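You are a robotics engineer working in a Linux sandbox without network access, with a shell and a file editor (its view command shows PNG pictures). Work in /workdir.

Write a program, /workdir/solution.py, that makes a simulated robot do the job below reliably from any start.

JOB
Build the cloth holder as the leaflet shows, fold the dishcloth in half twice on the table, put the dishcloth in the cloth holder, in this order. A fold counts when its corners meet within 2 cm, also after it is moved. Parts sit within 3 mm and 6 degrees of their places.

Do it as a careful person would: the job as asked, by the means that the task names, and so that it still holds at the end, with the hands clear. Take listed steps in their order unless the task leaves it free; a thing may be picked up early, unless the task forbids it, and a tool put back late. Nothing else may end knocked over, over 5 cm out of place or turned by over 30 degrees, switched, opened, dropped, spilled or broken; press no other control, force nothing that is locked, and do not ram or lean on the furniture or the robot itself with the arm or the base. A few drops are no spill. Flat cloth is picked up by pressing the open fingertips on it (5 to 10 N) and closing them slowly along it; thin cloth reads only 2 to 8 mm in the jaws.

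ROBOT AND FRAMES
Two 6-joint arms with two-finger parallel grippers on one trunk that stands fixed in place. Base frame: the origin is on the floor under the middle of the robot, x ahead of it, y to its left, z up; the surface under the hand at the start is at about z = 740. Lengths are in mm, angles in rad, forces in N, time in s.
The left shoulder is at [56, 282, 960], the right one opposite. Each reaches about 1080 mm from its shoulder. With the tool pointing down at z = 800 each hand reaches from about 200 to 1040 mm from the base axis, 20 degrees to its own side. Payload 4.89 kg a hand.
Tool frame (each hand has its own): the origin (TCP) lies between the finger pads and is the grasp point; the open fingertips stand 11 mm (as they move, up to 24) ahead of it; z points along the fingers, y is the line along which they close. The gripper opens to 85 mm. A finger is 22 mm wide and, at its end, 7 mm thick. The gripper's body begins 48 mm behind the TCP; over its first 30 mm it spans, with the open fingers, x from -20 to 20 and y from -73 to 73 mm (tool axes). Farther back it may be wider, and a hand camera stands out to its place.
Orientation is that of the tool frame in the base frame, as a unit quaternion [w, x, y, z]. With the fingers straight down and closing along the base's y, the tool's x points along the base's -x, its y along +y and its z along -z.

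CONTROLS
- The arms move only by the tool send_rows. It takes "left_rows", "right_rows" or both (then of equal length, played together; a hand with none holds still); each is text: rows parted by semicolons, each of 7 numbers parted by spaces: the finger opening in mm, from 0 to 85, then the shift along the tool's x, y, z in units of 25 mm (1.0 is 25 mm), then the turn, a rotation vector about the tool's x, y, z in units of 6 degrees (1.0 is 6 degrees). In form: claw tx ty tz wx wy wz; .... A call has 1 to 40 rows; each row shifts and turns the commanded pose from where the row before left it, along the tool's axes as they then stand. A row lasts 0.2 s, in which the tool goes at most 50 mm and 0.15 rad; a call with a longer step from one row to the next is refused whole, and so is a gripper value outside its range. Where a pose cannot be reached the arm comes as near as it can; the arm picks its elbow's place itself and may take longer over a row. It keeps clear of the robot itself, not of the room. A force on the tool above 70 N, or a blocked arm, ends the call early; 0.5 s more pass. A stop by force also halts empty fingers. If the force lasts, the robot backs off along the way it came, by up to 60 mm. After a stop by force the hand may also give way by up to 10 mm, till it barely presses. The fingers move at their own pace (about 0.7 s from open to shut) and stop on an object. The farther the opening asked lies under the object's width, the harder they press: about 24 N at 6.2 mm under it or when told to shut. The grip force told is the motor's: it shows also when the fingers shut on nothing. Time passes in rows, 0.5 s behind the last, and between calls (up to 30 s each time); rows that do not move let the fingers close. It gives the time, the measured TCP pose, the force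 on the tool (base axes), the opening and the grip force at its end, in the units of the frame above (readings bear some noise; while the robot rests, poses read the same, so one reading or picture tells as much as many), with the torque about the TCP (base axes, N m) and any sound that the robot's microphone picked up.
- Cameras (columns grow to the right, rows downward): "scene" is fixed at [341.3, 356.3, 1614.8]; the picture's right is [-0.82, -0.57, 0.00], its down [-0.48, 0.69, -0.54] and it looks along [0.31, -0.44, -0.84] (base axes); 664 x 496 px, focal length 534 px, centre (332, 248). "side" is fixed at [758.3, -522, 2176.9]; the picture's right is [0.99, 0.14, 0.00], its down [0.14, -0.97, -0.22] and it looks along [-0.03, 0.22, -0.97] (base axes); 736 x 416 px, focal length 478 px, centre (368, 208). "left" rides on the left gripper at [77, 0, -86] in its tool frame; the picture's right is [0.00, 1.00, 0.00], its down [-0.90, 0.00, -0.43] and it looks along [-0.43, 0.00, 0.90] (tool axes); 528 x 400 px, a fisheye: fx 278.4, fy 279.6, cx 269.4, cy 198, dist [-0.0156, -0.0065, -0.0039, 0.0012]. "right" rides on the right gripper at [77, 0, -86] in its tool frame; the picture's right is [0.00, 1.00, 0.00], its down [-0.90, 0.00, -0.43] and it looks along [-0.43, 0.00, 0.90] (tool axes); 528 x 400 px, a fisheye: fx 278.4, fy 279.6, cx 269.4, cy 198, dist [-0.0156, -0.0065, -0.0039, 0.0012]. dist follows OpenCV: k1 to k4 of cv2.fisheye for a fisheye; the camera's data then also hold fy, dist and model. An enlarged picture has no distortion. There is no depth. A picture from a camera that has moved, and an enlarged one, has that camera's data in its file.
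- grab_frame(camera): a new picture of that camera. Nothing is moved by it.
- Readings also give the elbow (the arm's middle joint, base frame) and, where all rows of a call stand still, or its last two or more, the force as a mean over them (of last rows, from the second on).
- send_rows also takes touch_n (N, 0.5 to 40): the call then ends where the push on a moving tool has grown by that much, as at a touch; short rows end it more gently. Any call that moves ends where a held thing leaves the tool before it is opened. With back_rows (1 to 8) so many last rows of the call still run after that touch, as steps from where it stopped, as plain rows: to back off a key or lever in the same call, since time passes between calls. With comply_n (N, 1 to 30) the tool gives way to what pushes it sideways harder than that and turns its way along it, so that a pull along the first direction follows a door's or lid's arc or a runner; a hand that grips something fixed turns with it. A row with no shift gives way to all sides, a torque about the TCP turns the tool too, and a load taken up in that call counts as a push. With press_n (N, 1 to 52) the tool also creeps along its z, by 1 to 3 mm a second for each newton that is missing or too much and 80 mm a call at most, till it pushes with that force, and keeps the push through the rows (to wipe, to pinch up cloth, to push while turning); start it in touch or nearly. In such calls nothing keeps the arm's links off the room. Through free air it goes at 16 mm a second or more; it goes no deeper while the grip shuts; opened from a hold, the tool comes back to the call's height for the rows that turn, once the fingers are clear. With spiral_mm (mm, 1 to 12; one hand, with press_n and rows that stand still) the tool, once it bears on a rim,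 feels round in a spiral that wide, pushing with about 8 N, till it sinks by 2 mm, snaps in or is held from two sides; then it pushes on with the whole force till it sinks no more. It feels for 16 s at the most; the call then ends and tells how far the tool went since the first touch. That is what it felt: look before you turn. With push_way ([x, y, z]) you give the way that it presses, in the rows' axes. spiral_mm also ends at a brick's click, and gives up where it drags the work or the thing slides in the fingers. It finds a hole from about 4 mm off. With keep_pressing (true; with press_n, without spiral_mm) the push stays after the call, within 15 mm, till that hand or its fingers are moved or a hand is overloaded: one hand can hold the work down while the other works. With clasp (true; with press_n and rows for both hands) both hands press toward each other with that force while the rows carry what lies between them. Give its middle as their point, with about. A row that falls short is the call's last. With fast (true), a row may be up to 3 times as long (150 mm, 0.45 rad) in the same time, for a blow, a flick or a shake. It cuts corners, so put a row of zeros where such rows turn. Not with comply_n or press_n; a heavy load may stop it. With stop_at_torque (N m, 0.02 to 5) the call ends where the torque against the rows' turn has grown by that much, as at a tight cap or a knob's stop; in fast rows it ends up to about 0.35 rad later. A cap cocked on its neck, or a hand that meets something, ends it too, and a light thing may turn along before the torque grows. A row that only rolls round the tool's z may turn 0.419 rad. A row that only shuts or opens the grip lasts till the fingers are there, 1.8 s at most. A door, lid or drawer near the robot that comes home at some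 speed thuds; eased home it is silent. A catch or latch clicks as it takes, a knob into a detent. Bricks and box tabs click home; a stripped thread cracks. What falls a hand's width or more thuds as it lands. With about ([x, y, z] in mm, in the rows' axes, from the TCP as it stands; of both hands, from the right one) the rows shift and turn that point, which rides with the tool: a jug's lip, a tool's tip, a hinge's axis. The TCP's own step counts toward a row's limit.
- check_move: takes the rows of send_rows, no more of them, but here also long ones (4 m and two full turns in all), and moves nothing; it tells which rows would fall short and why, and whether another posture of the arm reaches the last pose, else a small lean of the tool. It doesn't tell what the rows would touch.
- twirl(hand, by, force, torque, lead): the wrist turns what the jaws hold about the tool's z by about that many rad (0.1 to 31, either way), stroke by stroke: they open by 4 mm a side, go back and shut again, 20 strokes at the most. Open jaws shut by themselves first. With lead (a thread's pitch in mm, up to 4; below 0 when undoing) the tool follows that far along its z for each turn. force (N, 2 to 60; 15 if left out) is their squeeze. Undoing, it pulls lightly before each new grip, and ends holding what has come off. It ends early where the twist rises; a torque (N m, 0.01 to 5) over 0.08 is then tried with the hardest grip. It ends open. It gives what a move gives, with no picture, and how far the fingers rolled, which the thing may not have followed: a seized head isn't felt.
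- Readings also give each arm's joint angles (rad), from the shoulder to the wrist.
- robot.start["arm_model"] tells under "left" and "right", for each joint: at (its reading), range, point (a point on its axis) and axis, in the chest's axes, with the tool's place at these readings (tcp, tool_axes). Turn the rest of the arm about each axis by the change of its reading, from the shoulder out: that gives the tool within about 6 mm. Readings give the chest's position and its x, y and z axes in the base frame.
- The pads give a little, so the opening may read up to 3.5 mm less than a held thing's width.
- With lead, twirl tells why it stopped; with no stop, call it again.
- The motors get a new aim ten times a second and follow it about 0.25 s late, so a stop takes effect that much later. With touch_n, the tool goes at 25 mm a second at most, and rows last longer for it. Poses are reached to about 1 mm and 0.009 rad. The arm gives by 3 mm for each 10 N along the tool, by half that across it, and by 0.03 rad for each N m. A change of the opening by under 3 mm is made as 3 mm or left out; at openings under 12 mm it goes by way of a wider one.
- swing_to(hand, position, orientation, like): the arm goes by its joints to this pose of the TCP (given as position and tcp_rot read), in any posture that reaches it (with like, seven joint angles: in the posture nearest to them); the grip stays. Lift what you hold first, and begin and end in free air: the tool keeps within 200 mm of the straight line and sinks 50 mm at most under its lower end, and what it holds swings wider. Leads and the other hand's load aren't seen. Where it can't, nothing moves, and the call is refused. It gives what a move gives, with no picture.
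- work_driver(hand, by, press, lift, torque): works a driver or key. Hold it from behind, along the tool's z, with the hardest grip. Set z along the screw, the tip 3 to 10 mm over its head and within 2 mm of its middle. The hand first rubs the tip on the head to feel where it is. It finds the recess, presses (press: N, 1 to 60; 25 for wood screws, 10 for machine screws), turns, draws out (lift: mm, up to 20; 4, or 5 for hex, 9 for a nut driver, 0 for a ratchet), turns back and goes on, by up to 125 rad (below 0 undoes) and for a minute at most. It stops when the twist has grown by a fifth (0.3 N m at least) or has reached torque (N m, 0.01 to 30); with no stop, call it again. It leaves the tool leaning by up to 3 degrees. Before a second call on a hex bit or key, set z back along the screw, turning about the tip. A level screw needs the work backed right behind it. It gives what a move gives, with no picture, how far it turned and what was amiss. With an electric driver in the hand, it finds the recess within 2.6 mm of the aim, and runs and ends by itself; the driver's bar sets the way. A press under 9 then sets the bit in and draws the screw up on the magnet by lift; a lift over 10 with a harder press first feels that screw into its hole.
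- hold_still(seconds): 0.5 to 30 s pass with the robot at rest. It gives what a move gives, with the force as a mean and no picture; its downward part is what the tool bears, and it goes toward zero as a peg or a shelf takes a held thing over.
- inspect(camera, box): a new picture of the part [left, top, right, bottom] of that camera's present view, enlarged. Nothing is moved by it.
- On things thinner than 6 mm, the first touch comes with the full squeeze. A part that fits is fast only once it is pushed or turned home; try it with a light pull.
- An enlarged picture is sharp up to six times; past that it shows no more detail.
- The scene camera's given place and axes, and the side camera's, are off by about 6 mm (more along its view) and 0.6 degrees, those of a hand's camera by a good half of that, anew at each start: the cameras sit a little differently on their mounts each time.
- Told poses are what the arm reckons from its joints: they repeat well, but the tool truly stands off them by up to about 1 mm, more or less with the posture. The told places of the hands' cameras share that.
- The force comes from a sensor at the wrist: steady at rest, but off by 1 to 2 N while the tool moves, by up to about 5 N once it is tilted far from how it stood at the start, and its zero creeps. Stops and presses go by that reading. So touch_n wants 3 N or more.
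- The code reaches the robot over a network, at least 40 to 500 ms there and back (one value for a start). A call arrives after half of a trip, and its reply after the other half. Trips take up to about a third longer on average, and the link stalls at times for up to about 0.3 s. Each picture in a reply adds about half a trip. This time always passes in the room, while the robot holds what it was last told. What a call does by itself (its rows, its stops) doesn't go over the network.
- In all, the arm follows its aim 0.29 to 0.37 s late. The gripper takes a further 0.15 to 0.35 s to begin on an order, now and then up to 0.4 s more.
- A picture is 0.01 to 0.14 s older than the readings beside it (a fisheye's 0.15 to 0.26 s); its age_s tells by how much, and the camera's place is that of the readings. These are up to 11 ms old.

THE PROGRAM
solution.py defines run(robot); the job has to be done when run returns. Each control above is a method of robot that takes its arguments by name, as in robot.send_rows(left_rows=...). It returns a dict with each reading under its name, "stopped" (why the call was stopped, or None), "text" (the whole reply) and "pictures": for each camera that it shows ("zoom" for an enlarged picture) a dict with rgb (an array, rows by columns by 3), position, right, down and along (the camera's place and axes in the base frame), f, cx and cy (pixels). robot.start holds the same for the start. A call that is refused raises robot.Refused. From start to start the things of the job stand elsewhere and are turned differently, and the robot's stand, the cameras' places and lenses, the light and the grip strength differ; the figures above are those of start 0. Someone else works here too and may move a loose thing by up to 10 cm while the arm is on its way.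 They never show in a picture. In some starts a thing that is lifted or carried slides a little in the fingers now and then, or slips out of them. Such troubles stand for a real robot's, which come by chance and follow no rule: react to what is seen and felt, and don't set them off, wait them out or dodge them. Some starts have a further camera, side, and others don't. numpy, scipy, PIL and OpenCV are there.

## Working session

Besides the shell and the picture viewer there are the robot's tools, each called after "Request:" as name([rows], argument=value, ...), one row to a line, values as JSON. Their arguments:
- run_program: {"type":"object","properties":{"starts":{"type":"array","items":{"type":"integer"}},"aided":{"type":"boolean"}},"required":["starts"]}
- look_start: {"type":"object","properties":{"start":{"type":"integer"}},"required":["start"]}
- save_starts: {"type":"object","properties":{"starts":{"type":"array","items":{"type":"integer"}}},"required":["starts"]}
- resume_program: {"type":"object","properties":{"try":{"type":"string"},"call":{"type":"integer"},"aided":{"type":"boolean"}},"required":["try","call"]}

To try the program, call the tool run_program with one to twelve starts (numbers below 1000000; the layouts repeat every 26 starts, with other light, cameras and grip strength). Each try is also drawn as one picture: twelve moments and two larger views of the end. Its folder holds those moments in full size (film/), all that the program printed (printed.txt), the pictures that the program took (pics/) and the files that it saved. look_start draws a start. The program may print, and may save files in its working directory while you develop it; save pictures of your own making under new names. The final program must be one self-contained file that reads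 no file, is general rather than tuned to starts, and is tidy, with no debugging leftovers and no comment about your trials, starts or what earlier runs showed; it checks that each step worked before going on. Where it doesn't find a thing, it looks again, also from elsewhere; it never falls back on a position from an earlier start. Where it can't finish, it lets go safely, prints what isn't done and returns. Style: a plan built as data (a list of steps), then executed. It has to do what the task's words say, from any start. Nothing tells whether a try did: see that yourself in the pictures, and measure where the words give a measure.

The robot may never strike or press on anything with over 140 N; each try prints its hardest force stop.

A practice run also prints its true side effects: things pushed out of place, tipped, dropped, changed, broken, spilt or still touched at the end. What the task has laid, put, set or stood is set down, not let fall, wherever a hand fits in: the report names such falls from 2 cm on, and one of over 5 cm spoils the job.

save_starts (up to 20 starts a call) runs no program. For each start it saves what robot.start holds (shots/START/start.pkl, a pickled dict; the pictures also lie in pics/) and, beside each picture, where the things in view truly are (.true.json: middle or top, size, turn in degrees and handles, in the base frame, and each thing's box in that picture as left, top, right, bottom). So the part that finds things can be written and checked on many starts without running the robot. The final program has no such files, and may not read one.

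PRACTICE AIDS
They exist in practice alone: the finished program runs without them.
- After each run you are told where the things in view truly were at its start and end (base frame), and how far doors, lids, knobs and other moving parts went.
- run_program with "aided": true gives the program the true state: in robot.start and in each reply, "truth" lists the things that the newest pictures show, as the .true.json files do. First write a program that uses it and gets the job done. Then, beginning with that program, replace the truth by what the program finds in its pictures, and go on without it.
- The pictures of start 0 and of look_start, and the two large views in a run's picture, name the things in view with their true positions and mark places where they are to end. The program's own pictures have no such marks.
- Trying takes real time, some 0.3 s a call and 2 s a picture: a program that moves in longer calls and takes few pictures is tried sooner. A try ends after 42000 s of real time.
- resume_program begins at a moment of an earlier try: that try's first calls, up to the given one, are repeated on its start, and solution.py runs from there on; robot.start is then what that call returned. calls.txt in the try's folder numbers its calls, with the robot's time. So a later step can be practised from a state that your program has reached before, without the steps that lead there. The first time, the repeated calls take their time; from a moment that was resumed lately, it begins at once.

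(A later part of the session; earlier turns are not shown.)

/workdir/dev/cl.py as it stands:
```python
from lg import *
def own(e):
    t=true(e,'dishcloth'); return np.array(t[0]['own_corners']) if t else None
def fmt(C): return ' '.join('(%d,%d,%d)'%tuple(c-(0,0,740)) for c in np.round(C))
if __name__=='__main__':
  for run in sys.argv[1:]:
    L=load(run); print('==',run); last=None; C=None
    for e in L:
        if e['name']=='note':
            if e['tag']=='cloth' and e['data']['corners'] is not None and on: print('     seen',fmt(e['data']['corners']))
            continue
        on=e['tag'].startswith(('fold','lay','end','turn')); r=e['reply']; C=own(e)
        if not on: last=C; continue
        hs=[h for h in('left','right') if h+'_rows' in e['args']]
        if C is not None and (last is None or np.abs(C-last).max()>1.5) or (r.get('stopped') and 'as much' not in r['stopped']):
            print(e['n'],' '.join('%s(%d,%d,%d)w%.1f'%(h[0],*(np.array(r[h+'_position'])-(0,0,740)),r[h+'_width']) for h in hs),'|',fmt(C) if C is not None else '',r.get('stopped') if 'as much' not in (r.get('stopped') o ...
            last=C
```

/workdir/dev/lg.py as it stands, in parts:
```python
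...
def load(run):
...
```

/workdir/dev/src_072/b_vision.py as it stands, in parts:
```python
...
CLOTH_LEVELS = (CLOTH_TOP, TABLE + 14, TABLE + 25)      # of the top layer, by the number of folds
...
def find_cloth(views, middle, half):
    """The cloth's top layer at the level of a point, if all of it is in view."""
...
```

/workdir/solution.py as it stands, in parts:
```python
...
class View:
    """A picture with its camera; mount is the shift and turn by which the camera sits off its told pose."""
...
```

```bash
cd /workdir && cat dev/f11.py; echo ------; cat dev/f12.py; echo -----; cat dev/tap.py; echo ----; cat dev/hook.py; echo ---; cat dev/res.py
```

```text
from lg import *
from cl import own
X=[]
for run in sorted(sum((glob.glob('/workdir/runs/'+a+'_*') for a in sys.argv[1:]),[])):
    try: L=load(run)
    except Exception: continue
    R=[e for e in L if e['name']!='note' and e['tag'].startswith('fold the')]
    i=[k for k,e in enumerate(R) if e['name']=='send_rows' and e['args'].get('press_n')==7]
    if not i or own(R[0]) is None: continue
    i=i[-1]; b,p,m,o,c=[own(R[k]) for k in range(i-1,i+4)]
    s=[e['data']['corners'] for e in L if e['name']=='note' and e['tag']=='cloth' and e['n']<R[i]['n']][-1]
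    row=[]
    for h,n,f in (('left',0,3),('right',1,2)):
        P,A=pose(R[i],h); T0=P+24*A[:,2]; lean=np.degrees(np.arcsin(A[1,2])); P,A=pose(R[i+1],h); T=P+24*A[:,2]
        row+=[lean,R[i]['reply'][h+'_width'],(s-b)[n,0],(b[f]-T0)[0],(c-b)[n,0],(c-b)[n,1],(c[f]-T)[0],(c[f]-T)[1],(o[f]-T)[0],o[f,2]-740,(c[f]-c[n])[0],(c[f]-c[n])[1]]
    X.append(row); print(run[-13:],' | '.join(['ln%3.0f w%4.1f see%3.0f in%3.0f drag(%3.0f,%3.0f) flap(%3.0f,%3.0f) open(%3.0f,z%2.0f) res(%3.0f,%3.0f)']*2)%tuple(row))
print(np.mean(X,0)); print(np.std(X,0))
------
from lg import *
from cl import own
from scipy.spatial.transform import Rotation as Ro
G={}
for run in sorted(sum((glob.glob('/workdir/runs/'+a+'_*') for a in sys.argv[1:]),[])):
    try: L=load(run)
    except Exception: continue
    R=[e for e in L if e['name']!='note']
    def first(tag):
        for e in R:
            if e['tag'].startswith(tag) and own(e) is not None: return own(e)
    a,f,b,c=first('turn its end'),first('turn its cor'),first('lay it'),first('take the')
    if any(x is None for x in (a,f,b,c)): continue
    tw=0
    for k,e in enumerate(R):
        if e['tag'].startswith('turn its cor') and e['args'].get('press_n')==4:
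            tw+=Ro.from_matrix(pose(e,'right')[1]@pose(R[k-1],'right')[1].T).as_rotvec()[2]
    k=[k for k,e in enumerate(R) if e['tag'].startswith('lay it') and 'left_rows' in e['args'] and e['reply']['left_width']<20][0]
    g=own(R[k-4])
    rel=lambda C,s=1:(s*(C[[0,2,1]]-C[3]))[:,:2].ravel()
    d=lambda C:max(np.hypot(*(p-q)[:2]) for p in C for q in C)
    row=np.hstack([(a[3]-a[0])[:2],(a[2]-a[1])[:2],rel(f,-1),rel(b),rel(g),rel(c),d(f),d(b),d(g),d(c)])
    G.setdefault(np.sign(tw),[]).append((run[-13:],row))
F='L(%3.0f,%3.0f) R(%3.0f,%3.0f)'+' | b(%3.0f,%3.0f) 3(%3.0f,%3.0f) t(%3.0f,%3.0f)'*4+' max %2.0f %2.0f %2.0f %2.0f'
for s,rows in G.items():
    print('turn',s)
    for n,r in rows: print(n[:3]+n[-5:],F%tuple(r))
    print('mean    ',F%tuple(np.mean([r for n,r in rows],0)));print('sd      ',F%tuple(np.std([r for n,r in rows],0)))
-----


# ---- dev-only logging
import pickle as _pk, time as _tm
np.set_printoptions(precision=1, suppress=True, linewidth=200)
class Tap:
    def __init__(s, robot):
        s._r=robot; s.start=robot.start; s.Refused=robot.Refused; s._f=open('log.pkl','wb'); s.n=0; s.truth=robot.start.get('truth'); s.tag=''; s._t=_tm.time()
        s._put('start',{},robot.start)
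    def _put(s,name,k,o):
        d={a:b for a,b in o.items() if a!='pictures'}
        d['pictures']={c:{a:b for a,b in p.items() if a!='rgb'} for c,p in (o.get('pictures') or {}).items()}
        _pk.dump(dict(n=s.n,name=name,args=k,reply=d,tag=s.tag,wall=_tm.time()-s._t),s._f); s._f.flush()
    def note(s,tag,data):
        _pk.dump(dict(n=s.n,name='note',tag=tag,data=data),s._f); s._f.flush()
    def true(s,name): return [t for t in (s.truth or []) if t['name']==name and 'centre' in t]
    def __getattr__(s,name):
        f=getattr(s._r,name)
        def g(**k):
            o=f(**k); s.n+=1; s._put(name,k,o)
            if o.get('truth'): s.truth=o['truth']
            return o
        return g
----

_run=run; _carry=carry_out; _fit=fit; _T=None
def carry_out(bench,name,*a):
    _T.tag=name
    r=bench.arms.robot; bench.arms.robot=None; fv=bench.arms.first_view
    try: _T.note('state',_pk.dumps(_plain(bench)))
    finally: bench.arms.robot=r
    return _carry(bench,name,*a)
def _plain(b):
    a=b.arms
    return dict(edge=b.edge,board=b.board,base=b.base and (b.base.position,b.base.yaw),home=b.home and (b.home.position,b.home.yaw),cloth=b.cloth and b.cloth.outline,open=b.cloth and b.cloth.open_side,mount=a.mount,white=a.white,claw=a.claw,filled=b.filled,railed=b.railed,camera=a.camera,shoulder=a.shoulder,
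        extra={k:v for k,v in vars(b).items() if k in('corners','stack','folds','hem_yaw')})
def fit(parts,views,*a,**k):
    before=[p.position.copy() for p in parts]
    _fit(parts,views,*a,**k)
    import sys
    for p,b in zip(parts,before): _T.note('fit',dict(by=sys._getframe(1).f_code.co_name,kind=p.edges.__name__,pos=p.position,axes=p.axes,sup=p.support,moved=p.position-b))
def run(robot):
    global _T
    _T=Tap(robot); _run(_T); _T.tag='end'; _T.hold_still(seconds=0.5); print('wall',round(_tm.time()-_T._t))
_find_cloth=find_cloth
def find_cloth(views,middle,half):
    s=_find_cloth(views,middle,half)
    _T.note('cloth',dict(corners=s and s.corners,open=s and s.open_side,middle=middle,mount=views[0].mount.copy(),folds=None))
    return s
---
import sys,subprocess; sys.path.insert(0,'/workdir/dev')
from lg import *
L=load(sys.argv[1]); step=sys.argv[2]
for i,e in enumerate(L):
    if e['name']=='note' and e['tag']=='state' and next(x for x in L[i:] if x['name']!='note')['tag'].startswith(step): break
else: raise SystemExit('no step')
s=L[0]['reply'] if L[0]['reply']['pictures'].get('left') else load(sorted(glob.glob('/workdir/runs/*_'+sys.argv[1].split('_')[1]))[0])[0]['reply']; s={k:v for k,v in s.items() if k not in('truth','text')}
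open('/workdir/dev/shim.py','w').write(f'''
_S=_pk.loads({e['data']!r}); _START=_pk.loads({pickle.dumps(s)!r})
PLAN[:]=PLAN[[p[0].startswith({step!r}) for p in PLAN].index(True):]
_Bench=Bench
def Bench(robot):
    for p in _START['pictures'].values(): p['rgb']=np.zeros((400,528,3))
    robot.start=_START; b=_Bench(robot); a=b.arms; a.reading=robot.hold_still(seconds=0.5)
    b.edge,b.board,b.filled,b.railed=_S['edge'],_S['board'],_S['filled'],_S['railed']
    b.base=base_part(*_S['base']); b.cloth=Sheet(_S['cloth'],0); b.cloth.open_side=_S.get('open',0); a.mount,a.white,a.claw=_S['mount'],_S['white'],_S['claw']
    b.home=base_goal(b)
    vars(b).update(_S['extra'])
    if _S.get('home'): b.home=base_part(*_S['home'])
    return b
''')
subprocess.run(['/workdir/dev/mk.sh','dev/shim.py',*sys.argv[3:]])
print('resume',os.path.basename(e['run']),'call',e['n'])
```

```bash
cd /workdir && cat dev/src/a_core.py
```

```text
"""Builds the cloth holder, folds the dishcloth in half twice and lays it in the holder.

Everything is found with the two hand cameras. Lengths are in mm and angles in rad, in the base frame.
"""
import cv2
import numpy as np
from scipy import ndimage
from scipy.optimize import least_squares
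from scipy.spatial.transform import Rotation

HANDS = ('left', 'right')
UP = np.array([0.0, 0.0, 1.0])
TABLE = 740.0
TRAVEL = TABLE + 150        # TCP height at which an empty hand clears the parts
WRIST_TO_TCP = 242.0
WRIST_REACH = 892.0         # safe distance of the wrist from the arm's first joint
FINGER_LINE = 0.06          # slope of the camera ray below which the fingers hide the view
SIGHT = 0.12                # angle from the tool's z to the middle of the free view


class Trouble(Exception):
    """A step went wrong; another attempt may mend it."""


# ---------------------------------------------------------------- geometry

def turn(rotvec):
    return Rotation.from_rotvec(rotvec).as_matrix()


def heading(angle):
    return np.array([np.cos(angle), np.sin(angle), 0.0])


def bearing(vector):
    return np.arctan2(vector[1], vector[0])


def unit(vector):
    return vector / np.linalg.norm(vector, axis=-1, keepdims=True)


def at_height(point, z):
    return np.array([point[0], point[1], z])


def flat_distance(a, b):
    return np.hypot(a[0] - b[0], a[1] - b[1])


def wrap(angle, period=2 * np.pi):
    return (angle + period / 2) % period - period / 2


def pointing_down(yaw=0.0, lean=0.0, toward=0.0):
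    """Tool axes with the fingers down, turned by yaw, their tips then leant toward a bearing."""
    return turn(lean * heading(toward - np.pi / 2)) @ turn(yaw * UP) @ np.diag([-1.0, 1.0, -1.0])


def tip_ahead(opening):
    """How far the fingertips stand ahead of the TCP."""
    return np.interp(opening, [0, 14, 36, 50, 70, 85], [24, 23.6, 21, 18.5, 15, 11])


def by_tips(tips, axes, opening=0):
    """The pose of the TCP that puts the fingertips at a place."""
    return tips - tip_ahead(opening) * axes[:, 2], axes


# ---------------------------------------------------------------- pictures

class View:
    """A picture with its camera; mount is the shift and turn by which the camera sits off its told pose."""

    def __init__(self, picture, mount, white=128):
        self.lens = picture
        self.rgb = np.float32(np.asarray(picture['rgb']) / white * 128)
        self.told = np.array(picture['position'], float)
        self.axes = np.column_stack([picture['right'], picture['down'], picture['along']])
        self.mount = mount

    @property
    def eye(self):
        return self.told + self.axes @ self.mount[:3]

    def local(self, points, mount=None):
        mount = self.mount if mount is None else mount
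        return ((points - self.told) @ self.axes - mount[:3]) @ turn(mount[3:])

    def in_line(self, point, others):
        """Tells whether the line of sight through a point passes close by one of some others."""
        return any(np.linalg.norm(np.cross(unit(point - self.eye), other - self.eye)) < 25 for other in others)

    def pixels(self, local):
        x, y, z = np.moveaxis(local, -1, 0)
        lens = self.lens
        if lens.get('model') == 'fisheye':
            radius = np.hypot(x, y) + 1e-9
            angle = np.minimum(np.arctan2(radius, z), 1.5)
            scale = angle * np.polyval([*lens['dist'][::-1], 1], angle ** 2) / radius
        else:
            scale = 1 / np.maximum(z, 1e-3)
        return lens['cx'] + lens['f'] * x * scale, lens['cy'] + lens.get('fy', lens['f']) * y * scale

    def sample(self, points, past_fingers=False):
        """The colours at a grid of points in the room, and which of these points are in free view."""
        local = self.local(points)
        u, v = self.pixels(local)
        height, width = self.rgb.shape[:2]
        seen = (u > 1) & (u < width - 2) & (v > 1) & (v < height - 2)
        seen &= local[..., 2] > 0.55 * np.linalg.norm(local, axis=-1)
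        if not past_fingers:
            seen &= local[..., 1] < FINGER_LINE * local[..., 2]
        return cv2.remap(self.rgb, np.float32(u - 0.5), np.float32(v - 0.5), cv2.INTER_LINEAR), seen


# ---------------------------------------------------------------- the robot

class Arms:
    """Moves the hands through poses of the base frame and takes pictures with their cameras."""

    def __init__(self, robot):
        self.robot = robot
        self.reading = robot.start
        self.claw = {hand: 85.0 for hand in HANDS}
        self.pinning = None
        self.mount = {hand: np.zeros(6) for hand in HANDS}
        self.white = {hand: 128 for hand in HANDS}
        self.first_view, self.camera, self.shoulder = {}, {}, {}
        for hand in HANDS:
            view = self.first_view[hand] = View(robot.start['pictures'][hand], self.mount[hand])
            position, axes = self.pose(hand)
            self.camera[hand] = axes.T @ (view.told - position), axes.T @ view.axes
            self.shoulder[hand] = np.add(robot.start['chest position'], robot.start['arm_model'][hand]['point'][0])

    def pose(self, hand):
        w, x, y, z = self.reading[hand + '_tcp_rot']
        return np.array(self.reading[hand + '_position'], float), Rotation.from_quat([x, y, z, w]).as_matrix()

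    def position(self, hand):
        return self.pose(hand)[0]

    def width(self, hand):
        return self.reading[hand + '_width']

    def force(self, hand):
        return np.array(self.reading[hand + '_wrist_force'])

    def slack(self, hand, position, axes):
        """How much reach the arm has to spare at a pose."""
        return WRIST_REACH - np.linalg.norm(position - WRIST_TO_TCP * axes[:, 2] - self.shoulder[hand])

    def rows(self, hand, track):
        position, axes = self.pose(hand)
        rows = []
        for next_position, next_axes, claw in track:
            shift = axes.T @ (next_position - position) / 25
            twist = Rotation.from_matrix(axes.T @ next_axes).as_rotvec() / np.radians(6)
            rows.append(' '.join('%.5f' % value for value in (claw, *shift, *twist)))
            position, axes = next_position, next_axes
        return ';'.join(rows)

    def play(self, tracks, **options):
        """Plays (position, axes, opening) rows for one hand or both; tells whether they ran unstopped."""
        for first in range(0, max(map(len, tracks.values())), 40):
            parts = {hand: track[first:first + 40] for hand, track in tracks.items()}
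            rows = {hand + '_rows': self.rows(hand, part) for hand, part in parts.items()}
            self.reading = self.robot.send_rows(**rows, **options)
            self.claw.update({hand: part[-1][2] for hand, part in parts.items()})
            if self.reading['stopped']:
                return False
        return True

    def tracks(self, ways, step, claw=None):
        """Rows that lead each hand straight from one (position, axes) of its way to the next."""
        here = {hand: self.pose(hand) for hand in ways}
        tracks = {hand: [] for hand in ways}
        for goals in zip(*ways.values()):
            legs = {hand: (goal[0] - here[hand][0], Rotation.from_matrix(here[hand][1].T @ goal[1]).as_rotvec())
                    for hand, goal in zip(ways, goals)}
            count = 1 + int(max(max(np.linalg.norm(shift) / step, np.linalg.norm(twist) / 0.14)
                                for shift, twist in legs.values()))
            for hand, (shift, twist) in legs.items():
                opening = self.claw[hand] if claw is None else claw
                tracks[hand] += [(here[hand][0] + t * shift, here[hand][1] @ turn(t * twist), opening)
                                 for t in np.arange(1, count + 1) / count]
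            here = dict(zip(ways, goals))
        return tracks

    def follow(self, ways, step=45, claw=None):
        """Leads the hands along their ways through free air and makes sure that they arrive."""
        for _ in range(2):
            if not self.play(self.tracks(ways, step, claw)):
                raise Trouble('a move was %s' % self.reading['stopped'])
            miss = max(np.linalg.norm(self.position(hand) - way[-1][0]) for hand, way in ways.items())
            if miss < 4:
                return
            if miss > 20:
                break
            ways = {hand: way[-1:] for hand, way in ways.items()}
        raise Trouble('a hand did not reach its place')

    def move(self, hand, position, axes=None, **options):
        self.follow({hand: [(position, self.pose(hand)[1] if axes is None else axes)]}, **options)

    def way_over(self, hand, position, axes, height=TRAVEL):
        """A way that rises to a height, crosses and sinks; the wrist turns by way of its rest position."""
        here, here_axes = self.pose(hand)
        start = at_height(here, max(here[2], height))
        end = at_height(position, max(position[2], height))
        yaws = [wrap(bearing(a[:, 1] + np.cross(a[:, 0], UP)) - np.pi / 2) for a in (here_axes, axes)]
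        if abs(yaws[1] - yaws[0]) > 2.5:
            halfway = pointing_down(np.mean(yaws))
        else:
            halfway = here_axes @ turn(Rotation.from_matrix(here_axes.T @ axes).as_rotvec() / 2)
        return [(start, here_axes), ((start + end) / 2, halfway), (end, axes), (position, axes)]

    def park(self, *hands):
        """Takes hands out to their own sides, clear of the work and of the other arm."""
        places = {hand: self.shoulder[hand] * (1, 1.65, 1) + (370, 0, 0) for hand in hands}
        ways = {hand: self.way_over(hand, place, pointing_down()) for hand, place in places.items()
                if flat_distance(self.position(hand), place) > 30}
        if ways:
            self.follow(ways)

    def travel(self, hand, position, axes, height=TRAVEL, **options):
        """Takes one hand over the table to a pose, after the other has made room if it is in the way."""
        other = HANDS[hand == 'left']
        outward = np.sign(self.shoulder[other][1])
        if (self.position(other)[1] - position[1]) * outward < 330 and other != self.pinning:
            self.park(other)
        self.follow({hand: self.way_over(hand, position, axes, height)}, **options)

    def lower(self, hand, goal, axes=None, force=5, step=3):
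        """Feels its way down to a position; tells whether it came to bear on something."""
        way = {hand: [(goal, self.pose(hand)[1] if axes is None else axes)]}
        unloaded = self.force(hand)
        for _ in range(3):
            arrived = self.play(self.tracks(way, step), touch_n=force)
            bearing_on = np.linalg.norm(self.force(hand) - unloaded) > (3 if arrived else 1.5)
            if arrived or bearing_on:
                return bearing_on
        return True

    def rise(self, hand):
        """Lifts an open hand off whatever it bears on; if the arm gets no farther, the hand turns upright."""
        position, axes = self.pose(hand)
        for goal_axes in (axes, axes, turn(np.cross(UP, axes[:, 2])) @ axes):
            if self.position(hand)[2] < TRAVEL - 5:
                self.play(self.tracks({hand: [(at_height(position, TRAVEL), goal_axes)]}, 20))

    def grip(self, hands, openings, **options):
        return self.play({hand: [(*self.pose(hand), opening) for opening in openings] for hand in hands}, **options)

    def snap(self, hand, target=None, radius=None):
        """The whole picture of a hand's camera, or an enlarged one of a target."""
        if target is None:
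            return View(self.robot.grab_frame(camera=hand)['pictures'][hand], self.mount[hand], self.white[hand])
        position, axes = self.pose(hand)
        place, camera_axes = self.camera[hand]
        whole = self.first_view[hand]
        local = ((target - position) @ axes - place) @ camera_axes
        size = np.array(whole.rgb.shape[1::-1])
        middle = np.clip(whole.pixels(local), 20, size - 20)
        half = whole.lens['f'] * np.arctan(radius / np.linalg.norm(local))
        box = [int(value) for value in (*np.maximum(middle - half, 0), *np.minimum(middle + half, size))]
        return View(self.robot.inspect(camera=hand, box=box)['pictures']['zoom'], self.mount[hand], self.white[hand])

    def viewpoint(self, hand, target, distance, yaw=0.0, slant=0.0):
        """A pose that puts the target in the middle of the free view, as steep as the arm's reach allows."""
        sight = np.array([-np.sin(SIGHT), 0, np.cos(SIGHT)])
        outward = bearing(target - self.shoulder[hand])
        for lean in np.arange(0, 0.9, 0.05):
            axes = turn(lean * heading(outward - np.pi / 2)) @ pointing_down(yaw, slant, yaw)
            position = target - axes @ (self.camera[hand][0] + distance * sight)
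            if self.slack(hand, position, axes) > 10:
                break
        return position, axes

    def look(self, hand, target, radius, distance, yaw=0.0, slant=0.0):
        self.travel(hand, *self.viewpoint(hand, target, distance, yaw, slant))
        return self.snap(hand, target, radius) if radius else self.snap(hand)
```

```bash
cd /workdir && cat > /tmp/m1.py <<'E'
import sys,json,glob,numpy as np
sys.path.insert(0,'/workdir')
import importlib.util
sp=importlib.util.spec_from_file_location('s','/workdir/solution.py'); S=importlib.util.module_from_spec(sp); sp.loader.exec_module(S)
from PIL import Image
np.set_printoptions(precision=1,suppress=True)
for n in (276,287,289,300):
    f='/workdir/runs/073_start1134/pics/%d_zoom'%n
    p=json.load(open(f+'.json')); p['rgb']=np.array(Image.open(f+'.png').convert('RGB'))
    w=np.median(p['rgb'][420:480,150:400].reshape(-1,3),0) if n>280 else np.median(p['rgb'][500:520,230:300].reshape(-1,3),0)
    v=S.View(p,np.zeros(6),w)
    s=S.find_cloth([v],np.array([540,-130,S.CLOTH_LEVELS[n>280]]),280)
    print(n,w,s and s.corners.ravel(),s and s.sides)
E
python3 /tmp/m1.py; grep -n "white" dev/src/*.py; sed -n 1,110p dev/src/b_vision.py
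```

```text
276 [136. 133. 120.] [ 460.3   18.5  745.   460.1 -281.1  745.   764.8 -288.4  745.   765.7
   14.9  745. ] [299.6 304.8 303.3 305.5]
287 [146. 143. 129.] [ 480.7   17.   754.   481.6 -265.7  754.   635.6 -282.7  754.   621.8
   21.3  754. ] [282.7 155.  304.3 141.1]
289 [154. 151. 136.] [ 480.4   16.9  754.   482.2 -267.3  754.   636.2 -283.4  754.   621.9
   19.9  754. ] [284.2 154.9 303.6 141.5]
300 [146. 143. 129.] [ 480.4   17.5  754.   482.3 -266.9  754.   636.2 -283.6  754.   621.5
   20.7  754. ] [284.4 154.7 304.6 141.1]
dev/src/a_core.py:75:    def __init__(self, picture, mount, white=128):
dev/src/a_core.py:77:        self.rgb = np.float32(np.asarray(picture['rgb']) / white * 128)
dev/src/a_core.py:128:        self.white = {hand: 128 for hand in HANDS}
dev/src/a_core.py:258:            return View(self.robot.grab_frame(camera=hand)['pictures'][hand], self.mount[hand], self.white[hand])
dev/src/a_core.py:267:        return View(self.robot.inspect(camera=hand, box=box)['pictures']['zoom'], self.mount[hand], self.white[hand])
dev/src/b_vision.py:251:def table_white(view):
dev/src/c_bench.py:65:    arms.white = {hand: table_white(View(pictures[hand], arms.mount[hand])) for hand in HANDS}
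dev/src/c_bench.py:66:    views = [View(pictures[hand], arms.mount[hand], arms.white[hand]) for hand in HANDS]


# ---------------------------------------------------------------- the parts

BASE_HALF = 120.0
FLOOR = TABLE + 14          # the top of the holder's base
SOCKET = 104.0              # from the base's middle lines to its sockets
SOCKET_DEPTH = 14.0
CORNERS = ((1, 1), (-1, 1), (1, -1), (-1, -1))      # along the base's axes: back or front, left or right
POST_LENGTH = 68.0
POST_THICK = 40.0           # length of a post's thick end, on which the rails rest
BAR = 14.0                  # width and height of a rail, and a post's diameter
BOARD = TABLE + 10          # the top of the board that the parts come on
CLOTH_TOP = TABLE + 5
CLOTH_LEVELS = (CLOTH_TOP, TABLE + 14, TABLE + 25)      # of the top layer, by the number of folds
CLOTH_SIDE = 305.0
HEM = 5.0

LIGHT = (0.33, 0.33, 0.33)
TEAL = (-1.0, 0.5, 0.5)
STRIPE = (0.0, -1.0, 0.7)
ANY = (0.0, 0.0, 0.0)


def arc(middle, radius, tint, count, start=0.0, sweep=2 * np.pi):
    """Edge points along a level circle; each row holds a place, its normal and the tint that falls along it."""
    angles = start + sweep * (np.arange(count) + 0.5) / count
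    normals = np.column_stack([np.cos(angles), np.sin(angles), 0 * angles])
    return np.hstack([middle + abs(radius) * normals, np.sign(radius) * normals, np.tile(tint, (count, 1))])


def segment(start, end, normal, tint, count):
    return np.hstack([np.linspace(start, end, count), np.tile([*normal, *tint], (count, 1))])


def base_edges(eye):
    """The stripes and socket rims; the origin is the middle of the floor and x points to the back side."""
    edges = []
    for out, along in ((heading(a), heading(a + np.pi / 2)) for a in (-np.pi / 2, 0, np.pi / 2)):
        for sign in (-1, 1):
            side, end = (SOCKET + 6 * sign) * out, SOCKET * out + 86 * sign * along
            edges.append(segment(side - 80 * along, side + 80 * along, sign * out, STRIPE, 20))
            edges.append(segment(end - 3 * out, end + 3 * out, sign * along, STRIPE, 3))
    for x, y in CORNERS:
        edges += [arc((SOCKET * x, SOCKET * y, SOCKET_DEPTH), radius, LIGHT, 12) for radius in (11.2, -8.45)]
    return np.vstack(edges)


def bar_edges(eye, ends):
    """A rail's outline as seen from the eye; the origin is the middle of its top and x runs along it."""
    edges = np.vstack(ends + [segment((-90, 7 * y, -1), (90, 7 * y, -1), (0, y, 0), TEAL, 24) for y in (-1, 1)])
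    facing = np.sum((eye - edges[:, :3]) * edges[:, 3:6], axis=1) > 0
    edges[facing, 2] = -BAR - edges[facing, 2]
    return edges


def rail_edges(eye):
    """A rail that lies flat, with the holes in its ends."""
    ends = [arc((SOCKET * x, 0, -0.2), 10.5, TEAL, 20, np.arccos(x) - 2.2, 4.4) for x in (-1, 1)]
    return np.vstack([bar_edges(eye, ends)] + [arc((SOCKET * x, 0, 0), -6.2, LIGHT, 10) for x in (-1, 1)])


def tipped_rail_edges(eye):
    """A rail that lies on its side."""
    flanks = [segment((99 * x, 7 * y, 2), (109 * x, 7 * y, 2), (0, y, 0), TEAL, 20) for x, y in CORNERS]
    tips = [segment((115 * x, -5, -7), (115 * x, 5, -7), (x, 0, 0), TEAL, 8) for x in (-1, 1)]
    return bar_edges(eye, flanks + tips)


def post_edges(eye):
    """A post's outline as seen from the eye; the origin is its thick end and z runs along it."""
    front = bearing(eye)
    edges = []
    for side in (heading(front + np.pi / 2), heading(front - np.pi / 2)):
        edges.append(segment(4.5 * side + 46 * UP, 4.5 * side + 65 * UP, side, ANY, 5))
        edges.append(segment(7 * side + 14 * UP, 7 * side + 38 * UP, side, ANY, 4))
    edges.append(arc(POST_LENGTH * UP, 3.0, LIGHT, 14))
    edges.append(arc(POST_THICK * UP, 6.8, LIGHT, 16, front - 2.2, 4.4))
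    return np.vstack(edges)


class Part:
    """A rigid part's pose; play is how far a fit may shift and turn it along and about its own axes."""

    def __init__(self, edges, position, axes, play):
        self.edges, self.position, self.axes, self.play = edges, np.array(position, float), axes, np.array(play)
        self.support = 0.0

    def at(self, x, y=0.0, z=0.0):
        return self.position + self.axes @ (x, y, z)

    @property
    def yaw(self):
        return bearing(self.axes[:, 0])

    def nudged(self, change):
        change = change * self.play
        return self.position + self.axes @ change[:3], self.axes @ turn(change[3:])


def base_part(position, yaw):
    return Part(base_edges, at_height(position, FLOOR), turn(yaw * UP), (20, 20, 0, 0, 0, 0.2))


def rail_part(position, axes, edges=rail_edges):
    return Part(edges, position, axes, (20, 20, 8, 0.05, 0.1, 0.2))


def post_part(position, height_play=0):
    return Part(post_edges, position, np.eye(3), (20, 20, height_play, 0, 0, 0))
```

```bash
cd /workdir/dev && ls ../runs | cut -c1-3 | sort | uniq -c | tail -12 | tr '\n' ' '; echo; python3 f11.py 069 070 071 072 | cut -c1-230
```

```text
      4 062       4 063       1 064       1 065       1 066      12 067       1 068      12 069      12 070       1 071      12 072      12 073 
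069_start1000 ln -0 w 7.6 see -3 in 14 drag( 19,  2) flap(-30, 22) open(-22,z35) res( -2, -3) | ln  0 w 4.3 see -1 in 15 drag( 19,  2) flap(-53,-29) open( 10,z26) res( -1,  8)
069_start1001 ln -3 w 4.5 see -2 in 14 drag( 12,  1) flap(-29, 26) open(-22,z30) res(  6,  3) | ln  0 w 4.5 see -4 in 17 drag( 21,  1) flap(-50,-27) open(-30,z46) res( -4, 12)
069_start1002 ln -0 w 4.3 see -3 in 15 drag( 17,  2) flap(-31, 20) open(-23,z34) res( -1, -5) | ln -0 w 5.9 see  1 in 15 drag( 18,  0) flap(-50,-33) open( 14,z24) res(  4,  7)
069_start1003 ln -1 w 7.7 see -1 in 15 drag( 16,  2) flap(-32, 23) open(-24,z34) res(  0, -1) | ln  0 w 6.7 see -2 in 15 drag( 19,  1) flap(-52,-28) open( 11,z24) res( -1, 12)
069_start1004 ln -1 w 7.6 see -3 in 16 drag( 15,  5) flap(-40, 20) open(  9,z29) res( -8, -8) | ln -0 w 7.3 see -3 in 17 drag( 23,  5) flap(-49,-25) open( 11,z22) res( -3, 12)
069_start1005 ln-14 w 7.9 see  0 in 14 drag( 15,  1) flap(-29, 27) open(-21,z32) res(  7,  2) | ln -0 w 7.9 see -2 in 15 drag( 22,  1) flap(-54,-26) open( 15,z21) res( -6, 15)
069_start1006 ln -0 w 7.6 see -4 in 13 drag( 19,  1) flap(-27, 21) open(-21,z30) res(  0, -4) | ln  0 w 4.3 see  0 in 13 drag( 19,  0) flap(-48,-29) open( 12,z25) res(  5, 10)
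069_start1007 ln -9 w 7.2 see -3 in 18 drag( 16,  5) flap(-36, 27) open(-12,z35) res( -5, -1) | ln  0 w 6.7 see -5 in 11 drag( 21,  1) flap(-56,-20) open( 17,z15) res(-10, 12)
069_start1008 ln  0 w 5.9 see -0 in 14 drag( 18,  2) flap(-29, 21) open(-22,z32) res(  2, -2) | ln  0 w 6.4 see -1 in 14 drag( 19,  2) flap(-49,-29) open( 11,z24) res(  3, 11)
069_start1009 ln  0 w 6.8 see -1 in 13 drag( 17,  1) flap(-30, 23) open(-23,z33) res(  2,  1) | ln -0 w 6.8 see -3 in 14 drag( 21,  0) flap(-51,-27) open( 12,z24) res( -2, 13)
069_start1010 ln  0 w 8.0 see -2 in 14 drag( 10,  0) flap(-33, 22) open(-23,z31) res(  5,  3) | ln  0 w 7.0 see -5 in 17 drag( 21,  0) flap(-54,-28) open(-31,z48) res( -9, 14)
069_start1011 ln  0 w 7.7 see -5 in 16 drag( 20,  8) flap(-36, 20) open(-15,z37) res(-10,-10) | ln  0 w 7.2 see -1 in 15 drag( 18,  7) flap(-51,-24) open(  5,z31) res(  2,  8)
070_start1004 ln -0 w 3.9 see -2 in 14 drag( 17,  2) flap(-33, 23) open(-24,z32) res( -4, -2) | ln  0 w 6.7 see -2 in 16 drag( 20,  3) flap(-54,-34) open(-34,z50) res( -4,  6)
070_start1007 ln -8 w 6.7 see -4 in 14 drag( 16,  2) flap(-30, 21) open(-22,z31) res( -1, -3) | ln  0 w 7.7 see -5 in 14 drag( 15, -3) flap(-54,-26) open( 15,z21) res( -2,  9)
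070_start1011 ln -0 w 6.7 see -3 in 14 drag( 24,  9) flap(-34, 22) open(-19,z34) res(-14,-10) | ln  1 w 4.1 see -1 in 12 drag( 20,  9) flap(-50,-24) open(  5,z32) res(  0,  8)
070_start1012 ln -0 w 6.7 see -1 in 12 drag( 19,  1) flap(-30, 23) open(-23,z31) res( -1,  1) | ln  0 w 6.7 see -3 in 14 drag( 22,  1) flap(-49,-32) open(-27,z48) res( -3,  8)
070_start1013 ln -0 w 6.8 see -3 in 13 drag( 18,  1) flap(-27, 21) open(-21,z29) res(  1, -1) | ln -0 w 6.8 see -2 in 14 drag( 19,  1) flap(-49,-28) open( 10,z24) res(  2, 12)
070_start1014 ln  0 w 6.8 see -2 in 12 drag( 18,  5) flap(-30, 22) open(-22,z34) res( -1, -2) | ln  0 w 6.5 see -5 in 15 drag( 15,  4) flap(-49,-26) open( 12,z23) res(  3, 11)
070_start1016 ln -0 w 6.8 see -3 in 12 drag( 19,  2) flap(-26, 20) open(-20,z30) res( -1, -3) | ln -0 w 8.0 see -0 in 14 drag( 19,  2) flap(-53,-28) open( 15,z21) res(  0,  8)
070_start1017 ln  0 w 6.5 see -0 in 10 drag( 19,  4) flap(-30, 23) open(-21,z33) res( -1,  0) | ln  0 w 6.7 see -3 in 16 drag( 18,  3) flap(-52,-27) open( 11,z25) res( -1, 13)
070_start1018 ln -0 w 7.1 see -2 in 13 drag( 16,  1) flap(-29, 23) open(-22,z33) res(  1,  1) | ln -0 w 6.9 see -2 in 14 drag( 22,  0) flap(-53,-28) open( 15,z23) res( -4, 13)
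070_start1019 ln -0 w 6.5 see -4 in 14 drag( 16,  1) flap(-30, 22) open(-22,z33) res( -3, -2) | ln -0 w 6.8 see -2 in 14 drag( 21,  0) flap(-49,-29) open( 11,z24) res(  0, 12)
070_start1020 ln  0 w 6.7 see -2 in 13 drag( 18,  5) flap(-29, 23) open(-22,z32) res( -1, -4) | ln  0 w 6.4 see -2 in 12 drag( 19,  3) flap(-47,-27) open( 13,z24) res(  3,  8)
070_start1022 ln  0 w 6.4 see -3 in 13 drag( 19,  2) flap(-27, 21) open(-21,z30) res( -1, -2) | ln  0 w 6.8 see -3 in 15 drag( 20,  1) flap(-50,-29) open( 10,z25) res( -2, 11)
072_start1040 ln -0 w12.5 see -3 in 11 drag( 19,  3) flap(-31, 22) open(-22,z37) res( -2, -1) | ln  0 w 7.9 see -3 in 15 drag( 18,  3) flap(-53,-28) open( 12,z27) res( -3, 10)
072_start1041 ln -0 w 7.6 see -3 in 15 drag( 15,  1) flap(-31, 22) open(-23,z31) res(  2,  1) | ln  0 w 7.1 see -1 in 14 drag( 21,  0) flap(-56,-30) open( 24,z21) res( -7, 10)
072_start1045 ln  0 w 7.0 see -1 in 11 drag( 17,  0) flap(-27, 22) open(-20,z31) res(  6,  4) | ln  0 w 8.2 see -2 in 15 drag( 22,  0) flap(-54,-25) open( 10,z25) res( -6, 16)
072_start1046 ln  0 w 6.8 see -1 in 10 drag( 20,  2) flap(-28, 21) open(-21,z30) res(  2, -1) | ln  0 w 7.6 see -1 in 13 drag( 19,  2) flap(-53,-29) open( 10,z25) res(  0, 11)
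072_start1047 ln  0 w 7.3 see -1 in 13 drag( 18,  1) flap(-29, 23) open(-22,z31) res(  3,  3) | ln  0 w 6.8 see -1 in 13 drag( 21,  0) flap(-53,-28) open( 11,z24) res( -3, 15)
072_start1051 ln -0 w 7.1 see  1 in 12 drag( 19,  1) flap(-29, 25) open(-22,z32) res(  4,  5) | ln  0 w 6.4 see -2 in 15 drag( 19,  0) flap(-57,-27) open( 16,z21) res( -6, 15)
072_start1052 ln  0 w 7.3 see -2 in 12 drag( 19,  3) flap(-29, 22) open(-21,z33) res(  0,  0) | ln -0 w 7.5 see -2 in 17 drag( 18,  1) flap(-54,-27) open( 11,z25) res( -2, 13)
072_start1054 ln  0 w 7.6 see -2 in 14 drag( 15,  1) flap(-30, 21) open(-22,z32) res(  4,  4) | ln -0 w 6.8 see -4 in 16 drag( 20,  1) flap(-54,-28) open( 10,z26) res( -8, 14)
072_start1058 ln -0 w 4.0 see -3 in 10 drag( 20,  1) flap(-28, 22) open(-19,z34) res( -1,  0) | ln  0 w 7.2 see -1 in 14 drag( 20,  2) flap(-52,-26) open( 10,z26) res( -2, 12)
072_start1061 ln -0 w 6.8 see -1 in 13 drag( 17,  3) flap(-29, 23) open(-21,z33) res(  3,  1) | ln  0 w 7.2 see -1 in 13 drag( 19,  1) flap(-52,-30) open( 17,z21) res( -1, 12)
072_start1063 ln -1 w 8.4 see -3 in 15 drag( 14,  4) flap(-32, 23) open( -9,z36) res(  2, -1) | ln  0 w 6.8 see -0 in 12 drag( 25,  5) flap(-48,-20) open(  3,z34) res( -1, 16)
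072_start1064 ln -0 w 4.0 see -1 in 10 drag( 18,  1) flap(-28, 21) open(-22,z29) res(  5,  3) | ln  0 w 6.4 see -3 in 16 drag( 20,  2) flap(-53,-27) open( 10,z25) res( -4, 14)
[ -1.    6.9  -2.1  13.2  17.3   2.4 -30.2  22.4 -20.   32.3  -0.1  -0.9   0.1   6.7  -2.1  14.4  19.8   1.7 -51.8 -27.4   7.2  26.9  -2.   11.4]
[ 3.   1.5  1.2  1.8  2.5  2.   2.8  1.6  5.8  2.1  4.3  3.5  0.2  1.   1.5  1.5  1.9  2.2  2.5  2.8 13.9  8.1  3.6  2.6]
```

```bash
cd /workdir/dev && cat > f13.py <<'E'
from lg import *
from cl import own
X={1:[],2:[]}
for run in sorted(sum((glob.glob('/workdir/runs/'+a+'_*') for a in sys.argv[1:]),[])):
    try: L=load(run)
    except Exception: continue
    R=[e for e in L if e['name']!='note']
    for k,tag in ((1,'turn its end'),(2,'turn its cor')):
        E=[e for e in R if e['tag'].startswith(tag) and own(e) is not None]
        if not E: continue
        n=[e for e in R if e['tag'].startswith(tag)][0]['n']
        s=[e['data']['corners'] for e in L if e['name']=='note' and e['tag']=='cloth' and e['n']<n][-1]
        a=own(E[0]); sides=np.hypot(*(s-np.roll(s,-1,0))[:,:2].T)
        if k==1: X[k].append(np.hstack([sides,(a[3]-a[0])[:2],(a[2]-a[1])[:2]]))
        else: X[k].append(np.hstack([sides,max(np.hypot(*(p-q)[:2]) for p in a for q in a)]))
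for k in X:
    x=np.array(X[k]); print(k,len(x)); print(' mean',x.mean(0)); print(' sd  ',x.std(0)); print(' min ',x.min(0)); print(' max ',x.max(0))
x=np.array(X[1])
for i,j in ((3,x[:,4]),(1,x[:,6]),(0,x[:,7]-x[:,5])):
    p=np.polyfit(j,x[:,i],1); print(i,p,np.std(x[:,i]-np.polyval(p,j)))
E
python3 f13.py 069 070 072; python3 f12.py 069 070 072 | cut -c1-220
```

```text
1 36
 mean [291.8 154.8 310.1 154.   -0.1  -0.9  -2.   11.4]
 sd   [1.7 1.7 1.2 2.1 4.3 3.5 3.6 2.6]
 min  [288.  150.9 308.1 148.1 -14.  -10.  -10.    6. ]
 max  [296.6 158.1 313.5 156.8   7.    5.    5.   16. ]
2 36
 mean [142.2 155.  150.3 147.6  14.3]
 sd   [2.1 2.5 2.8 2.6 2.3]
 min  [138.3 149.7 143.  142.4   8.6]
 max  [147.1 159.1 154.5 152.2  21. ]
3 [ -0.3 154. ] 1.7281855913467532
1 [ -0.2 154.5] 1.5183009856236047
0 [ -0.4 296.7] 1.3997999259056888
turn 1.0
069t1000 L( -2, -3) R( -1,  8) | b( -4,  2) 3( -4, -3) t( 10,  3) | b( -3,  3) 3( -1, -4) t( 15, -3) | b( -1,  3) 3( -1, -4) t( 14, -4) | b(  9,  3) 3( -2, -3) t( 13, -7) max 15 19 17 16
069t1004 L( -8, -8) R( -3, 12) | b( -7,  9) 3( -5, -1) t(  6,  8) | b( -4, 10) 3( -3,  0) t( 11,  3) | b( -2, 10) 3( -3, -1) t( 11,  2) | b(  5, 10) 3( -6, -1) t(  6, -3) max 14 17 15 16
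069t1005 L(  7,  2) R( -6, 15) | b(  3, -6) 3( -5, -0) t(  1, 10) | b(  2, -7) 3( -3,  0) t(  6,  7) | b(  3, -7) 3( -4, -1) t(  5,  6) | b( 13, -5) 3( -3, -2) t(  3,  3) max 16 15 13 16
069t1006 L(  0, -4) R(  5, 10) | b( -5,  1) 3( -2, -6) t( 11,  2) | b( -5,  1) 3( -2, -7) t( 13, -6) | b( -3,  2) 3( -2, -6) t( 12, -6) | b(  4,  1) 3( -3, -6) t( 11,-10) max 16 19 17 15
069t1007 L( -5, -1) R(-10, 12) | b( -1,  6) 3(  2, -1) t( 10,  7) | b(  2,  6) 3(  4, -3) t( 16,  1) | b(  5,  6) 3(  4, -4) t( 16,  0) | b( 12,  9) 3(  2, -3) t( 15, -1) max 12 16 16 16
069t1008 L(  2, -2) R(  3, 11) | b( -2, -1) 3( -5,  2) t(  9,  3) | b( -2, -1) 3( -2, -3) t( 12, -3) | b( -1, -1) 3( -2, -3) t( 11, -4) | b(  2,  1) 3( -6, -3) t(  8, -8) max 14 14 13 15
069t1009 L(  2,  1) R( -2, 13) | b(  1, -1) 3( -2, -0) t(  8,  6) | b(  1, -1) 3( -1, -1) t( 12,  1) | b(  1, -2) 3( -2, -2) t( 11,  0) | b(  6,  1) 3( -3, -2) t(  9, -3) max 12 13 13 12
069t1010 L(  5,  3) R( -9, 14) | b(  5, -4) 3( -0,  1) t(  6, 12) | b(  4, -4) 3(  2,  0) t( 12,  7) | b(  5, -5) 3(  2, -1) t( 11,  6) | b( 14, -3) 3(  1, -3) t(  7,  3) max 16 14 13 14
069t1011 L(-10,-10) R(  2,  8) | b( -9,  9) 3( -6, -2) t(  9,  1) | b( -4, 11) 3( -2, -2) t( 14, -7) | b( -3, 10) 3( -3, -2) t( 13, -7) | b(  8, 10) 3( -4, -2) t( 10,-10) max 20 25 23 20
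mean     L( -1, -2) R( -2, 11) | b( -2,  2) 3( -3, -1) t(  8,  6) | b( -1,  2) 3( -1, -2) t( 12,  0) | b(  0,  2) 3( -1, -3) t( 12, -1) | b(  8,  3) 3( -3, -3) t(  9, -4) max 15 17 16 15
sd       L(  5,  4) R(  5,  2) | b(  4,  5) 3(  3,  2) t(  3,  4) | b(  3,  6) 3(  2,  2) t(  3,  5) | b(  3,  6) 3(  2,  2) t(  3,  5) | b(  4,  5) 3(  3,  1) t(  3,  5) max  2  4  3  2
turn -1.0
069t1001 L(  6,  3) R( -4, 12) | b(  3, -6) 3( -8,  1) t(  1,  9) | b(  4, -7) 3( -9,  0) t(  0, 10) | b(  3, -7) 3( -8,  1) t(  1,  9) | b( -2, 16) 3(-12,  2) t( -4,  6) max 15 17 16 17
069t1002 L( -1, -5) R(  4,  7) | b( -5,  2) 3( -2, -6) t( 11,  2) | b( -5,  1) 3( -2, -6) t( 12,  0) | b( -1,  2) 3( -3, -5) t( 11, -2) | b(  2,  3) 3( -5, -6) t(  9, -7) max 16 17 14 14
069t1003 L(  0, -1) R( -1, 12) | b( -1, -0) 3( -5,  6) t(  8, 12) | b(  1,  1) 3( -6,  6) t(  7, 12) | b(  1,  0) 3( -5,  6) t(  7, 11) | b(  7,  4) 3( -5,  7) t(  6,  5) max 15 14 13 12
070t1004 L( -4, -2) R( -4,  6) | b( -3,  5) 3( -1, -0) t(  9, 15) | b( -3,  4) 3( -1,  0) t(  8, 13) | b(  0,  4) 3( -2,  0) t( 10, 10) | b(  5,  6) 3( -2, -1) t( 11,  5) max 18 16 16 14
070t1007 L( -1, -3) R( -2,  9) | b( -3, -0) 3( -1, -4) t( 13,  1) | b( -2,  0) 3( -1, -3) t( 14,  1) | b( -1,  0) 3( -2, -2) t( 12, -1) | b(  2,  2) 3( -4, -4) t( 12, -6) max 16 16 14 16
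070t1011 L(-14,-10) R(  0,  8) | b(-11, 14) 3( -8,  2) t(  8,  5) | b( -9, 14) 3( -6,  1) t(  9,  3) | b( -6, 15) 3( -6,  2) t(  8,  2) | b(  1, 13) 3( -9,  3) t(  4, -2) max 21 21 19 15
070t1012 L( -1,  1) R( -3,  8) | b(  1,  2) 3( -4,  2) t(  7, 10) | b(  1,  1) 3( -5,  2) t(  5, 10) | b(  1,  1) 3( -5,  3) t(  6, 10) | b(  6,  4) 3( -8,  3) t(  2,  6) max 14 13 13 14
070t1013 L(  1, -1) R(  2, 12) | b( -1,  1) 3( -6,  5) t(  4, 14) | b( -2, -1) 3( -7,  2) t(  5,  6) | b(  0,  0) 3( -5,  3) t(  6,  5) | b(  5,  3) 3( -9,  4) t(  2,  2) max 15 13 11 14
070t1014 L( -1, -2) R(  3, 11) | b( -3,  2) 3( -7,  4) t(  5,  8) | b( -3,  2) 3( -7,  3) t(  6,  6) | b( -1,  2) 3( -6,  4) t(  7,  5) | b(  2,  4) 3(-10,  6) t(  1,  2) max 13 13 13 12
070t1016 L( -1, -3) R(  0,  8) | b( -3,  2) 3( -4, -4) t( 10, -0) | b( -3,  1) 3( -5, -4) t( 11, -1) | b( -1,  2) 3( -5, -3) t( 10, -3) | b(  9,  4) 3( -8,  0) t(  6, -5) max 15 16 15 17
070t1017 L( -1,  0) R( -1, 13) | b( -0,  1) 3( -5,  4) t(  6,  8) | b(  1,  1) 3( -6,  3) t(  6,  9) | b(  1,  1) 3( -5,  4) t(  6,  8) | b(  6,  5) 3( -6,  4) t(  5,  3) max 12 13 12 12
070t1018 L(  1,  1) R( -4, 13) | b( -0, -0) 3( -3, -3) t(  7,  5) | b(  1, -1) 3( -3, -2) t(  7,  6) | b(  2,  0) 3( -4, -1) t(  7,  6) | b(  6,  4) 3( -8, -1) t(  3,  2) max 13 13 13 15
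070t1019 L( -3, -2) R(  0, 12) | b( -2,  4) 3( -1,  1) t(  9,  9) | b( -2,  3) 3( -2,  0) t(  8,  8) | b( -1,  3) 3( -3,  1) t(  8,  6) | b(  6,  4) 3( -3, -1) t(  8,  1) max 13 13 12 11
070t1020 L( -1, -4) R(  3,  8) | b( -4,  3) 3( -6,  3) t(  9,  3) | b( -3,  1) 3( -4, -1) t( 12,  1) | b( -2,  2) 3( -5,  0) t( 11,  0) | b(  5,  4) 3( -8,  2) t(  7, -3) max 15 16 16 16
070t1022 L( -1, -2) R( -2, 11) | b( -2,  2) 3( -6, -0) t(  7,  6) | b( -1,  1) 3( -7,  0) t(  7,  6) | b(  0,  1) 3( -6,  1) t(  7,  5) | b(  5,  4) 3( -7,  1) t(  5,  1) max 14 15 14 12
072t1040 L( -2, -1) R( -3, 10) | b( -1,  3) 3( -4,  1) t(  9,  7) | b( -1,  2) 3( -5,  2) t(  8,  8) | b(  4,  1) 3( -4,  2) t(  2,  6) | b(  4,  2) 3( -9,  4) t( -2,  3) max 14 14  8 13
072t1041 L(  2,  1) R( -7, 10) | b(  1, -0) 3( -3,  2) t(  8, 11) | b(  2, -1) 3( -3,  2) t(  8, 12) | b(  3, -1) 3( -3,  2) t(  9, 11) | b(  9,  2) 3( -4,  3) t(  6,  6) max 14 15 15 13
072t1045 L(  6,  4) R( -6, 16) | b(  3, -5) 3( -7,  3) t(  1, 10) | b(  4, -6) 3( -8,  3) t(  1, 10) | b(  4, -6) 3( -7,  4) t(  2, 10) | b(  8, -5) 3( -8,  6) t(  1,  8) max 15 16 16 19
072t1046 L(  2, -1) R(  0, 11) | b( -2, -1) 3( -6,  3) t(  6,  8) | b( -1, -2) 3( -7,  2) t(  6,  6) | b(  0, -2) 3( -6,  3) t(  7,  5) | b(  3,  0) 3( -9,  4) t(  5,  2) max 13 14 13 14
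072t1047 L(  3,  3) R( -3, 15) | b(  2, -2) 3( -5,  3) t(  5,  9) | b(  3, -3) 3( -6,  2) t(  4, 10) | b(  3, -3) 3( -5,  3) t(  5,  9) | b(  7, -1) 3( -7,  3) t(  4,  5) max 12 13 12 15
072t1051 L(  4,  5) R( -6, 15) | b(  4, -3) 3( -9,  3) t( -0, 12) | b(  5, -4) 3( -9,  2) t( -1, 11) | b(  5, -4) 3( -9,  3) t(  0, 12) | b(  8, -2) 3(-10,  4) t( -3, 10) max 16 16 17 19
072t1052 L(  0,  0) R( -2, 13) | b(  1, -0) 3( -4,  5) t(  8,  9) | b(  1, -1) 3( -5,  3) t(  7,  9) | b(  1, -1) 3( -5,  4) t(  7,  8) | b(  6,  5) 3( -8,  5) t(  2,  4) max 13 13 13 14
072t1054 L(  4,  4) R( -8, 14) | b(  4, -3) 3( -5,  1) t(  5,  9) | b(  5, -5) 3( -6,  0) t(  2, 10) | b(  4, -5) 3( -6,  2) t(  3, 10) | b(  7, -4) 3( -9,  4) t(  1,  8) max 13 15 15 18
072t1058 L( -1,  0) R( -2, 12) | b( -1,  1) 3( -3, -1) t(  9,  5) | b(  0,  0) 3( -4, -1) t( 10,  4) | b(  1,  0) 3( -4,  0) t(  9,  3) | b(  8,  3) 3( -3, -3) t( 11, -3) max 13 15 13 14
072t1061 L(  3,  1) R( -1, 12) | b(  1, -2) 3( -3, -3) t(  8,  4) | b(  2, -4) 3( -4, -2) t(  7,  3) | b(  2, -3) 3( -5, -1) t(  7,  3) | b(  7,  0) 3( -5, -2) t(  5, -1) max 13 12 13 12
072t1063 L(  2, -1) R( -1, 16) | b(  1, -1) 3( -4, -2) t(  1,  5) | b(  4, -2) 3( -4, -1) t(  2,  4) | b(  4, -3) 3( -4, -1) t(  3,  3) | b(  6, -2) 3( -6,  0) t( -2,  0) max  9  8  8 12
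072t1064 L(  5,  3) R( -4, 14) | b(  2, -3) 3( -6,  4) t(  2, 10) | b(  3, -5) 3( -7,  2) t(  1, 10) | b(  3, -4) 3( -7,  4) t(  2, 10) | b(  7, -3) 3( -7,  5) t(  1,  8) max 13 15 14 16
mean     L(  0, -0) R( -2, 11) | b( -1,  1) 3( -5,  1) t(  7,  8) | b(  0, -0) 3( -5,  1) t(  6,  7) | b(  1, -0) 3( -5,  1) t(  6,  6) | b(  5,  3) 3( -7,  2) t(  4,  2) max 14 15 14 15
sd       L(  4,  3) R(  3,  3) | b(  3,  4) 3(  2,  3) t(  3,  4) | b(  3,  4) 3(  2,  2) t(  4,  4) | b(  2,  4) 3(  2,  2) t(  3,  4) | b(  3,  4) 3(  2,  3) t(  4,  4) max  2  2  2  2
```

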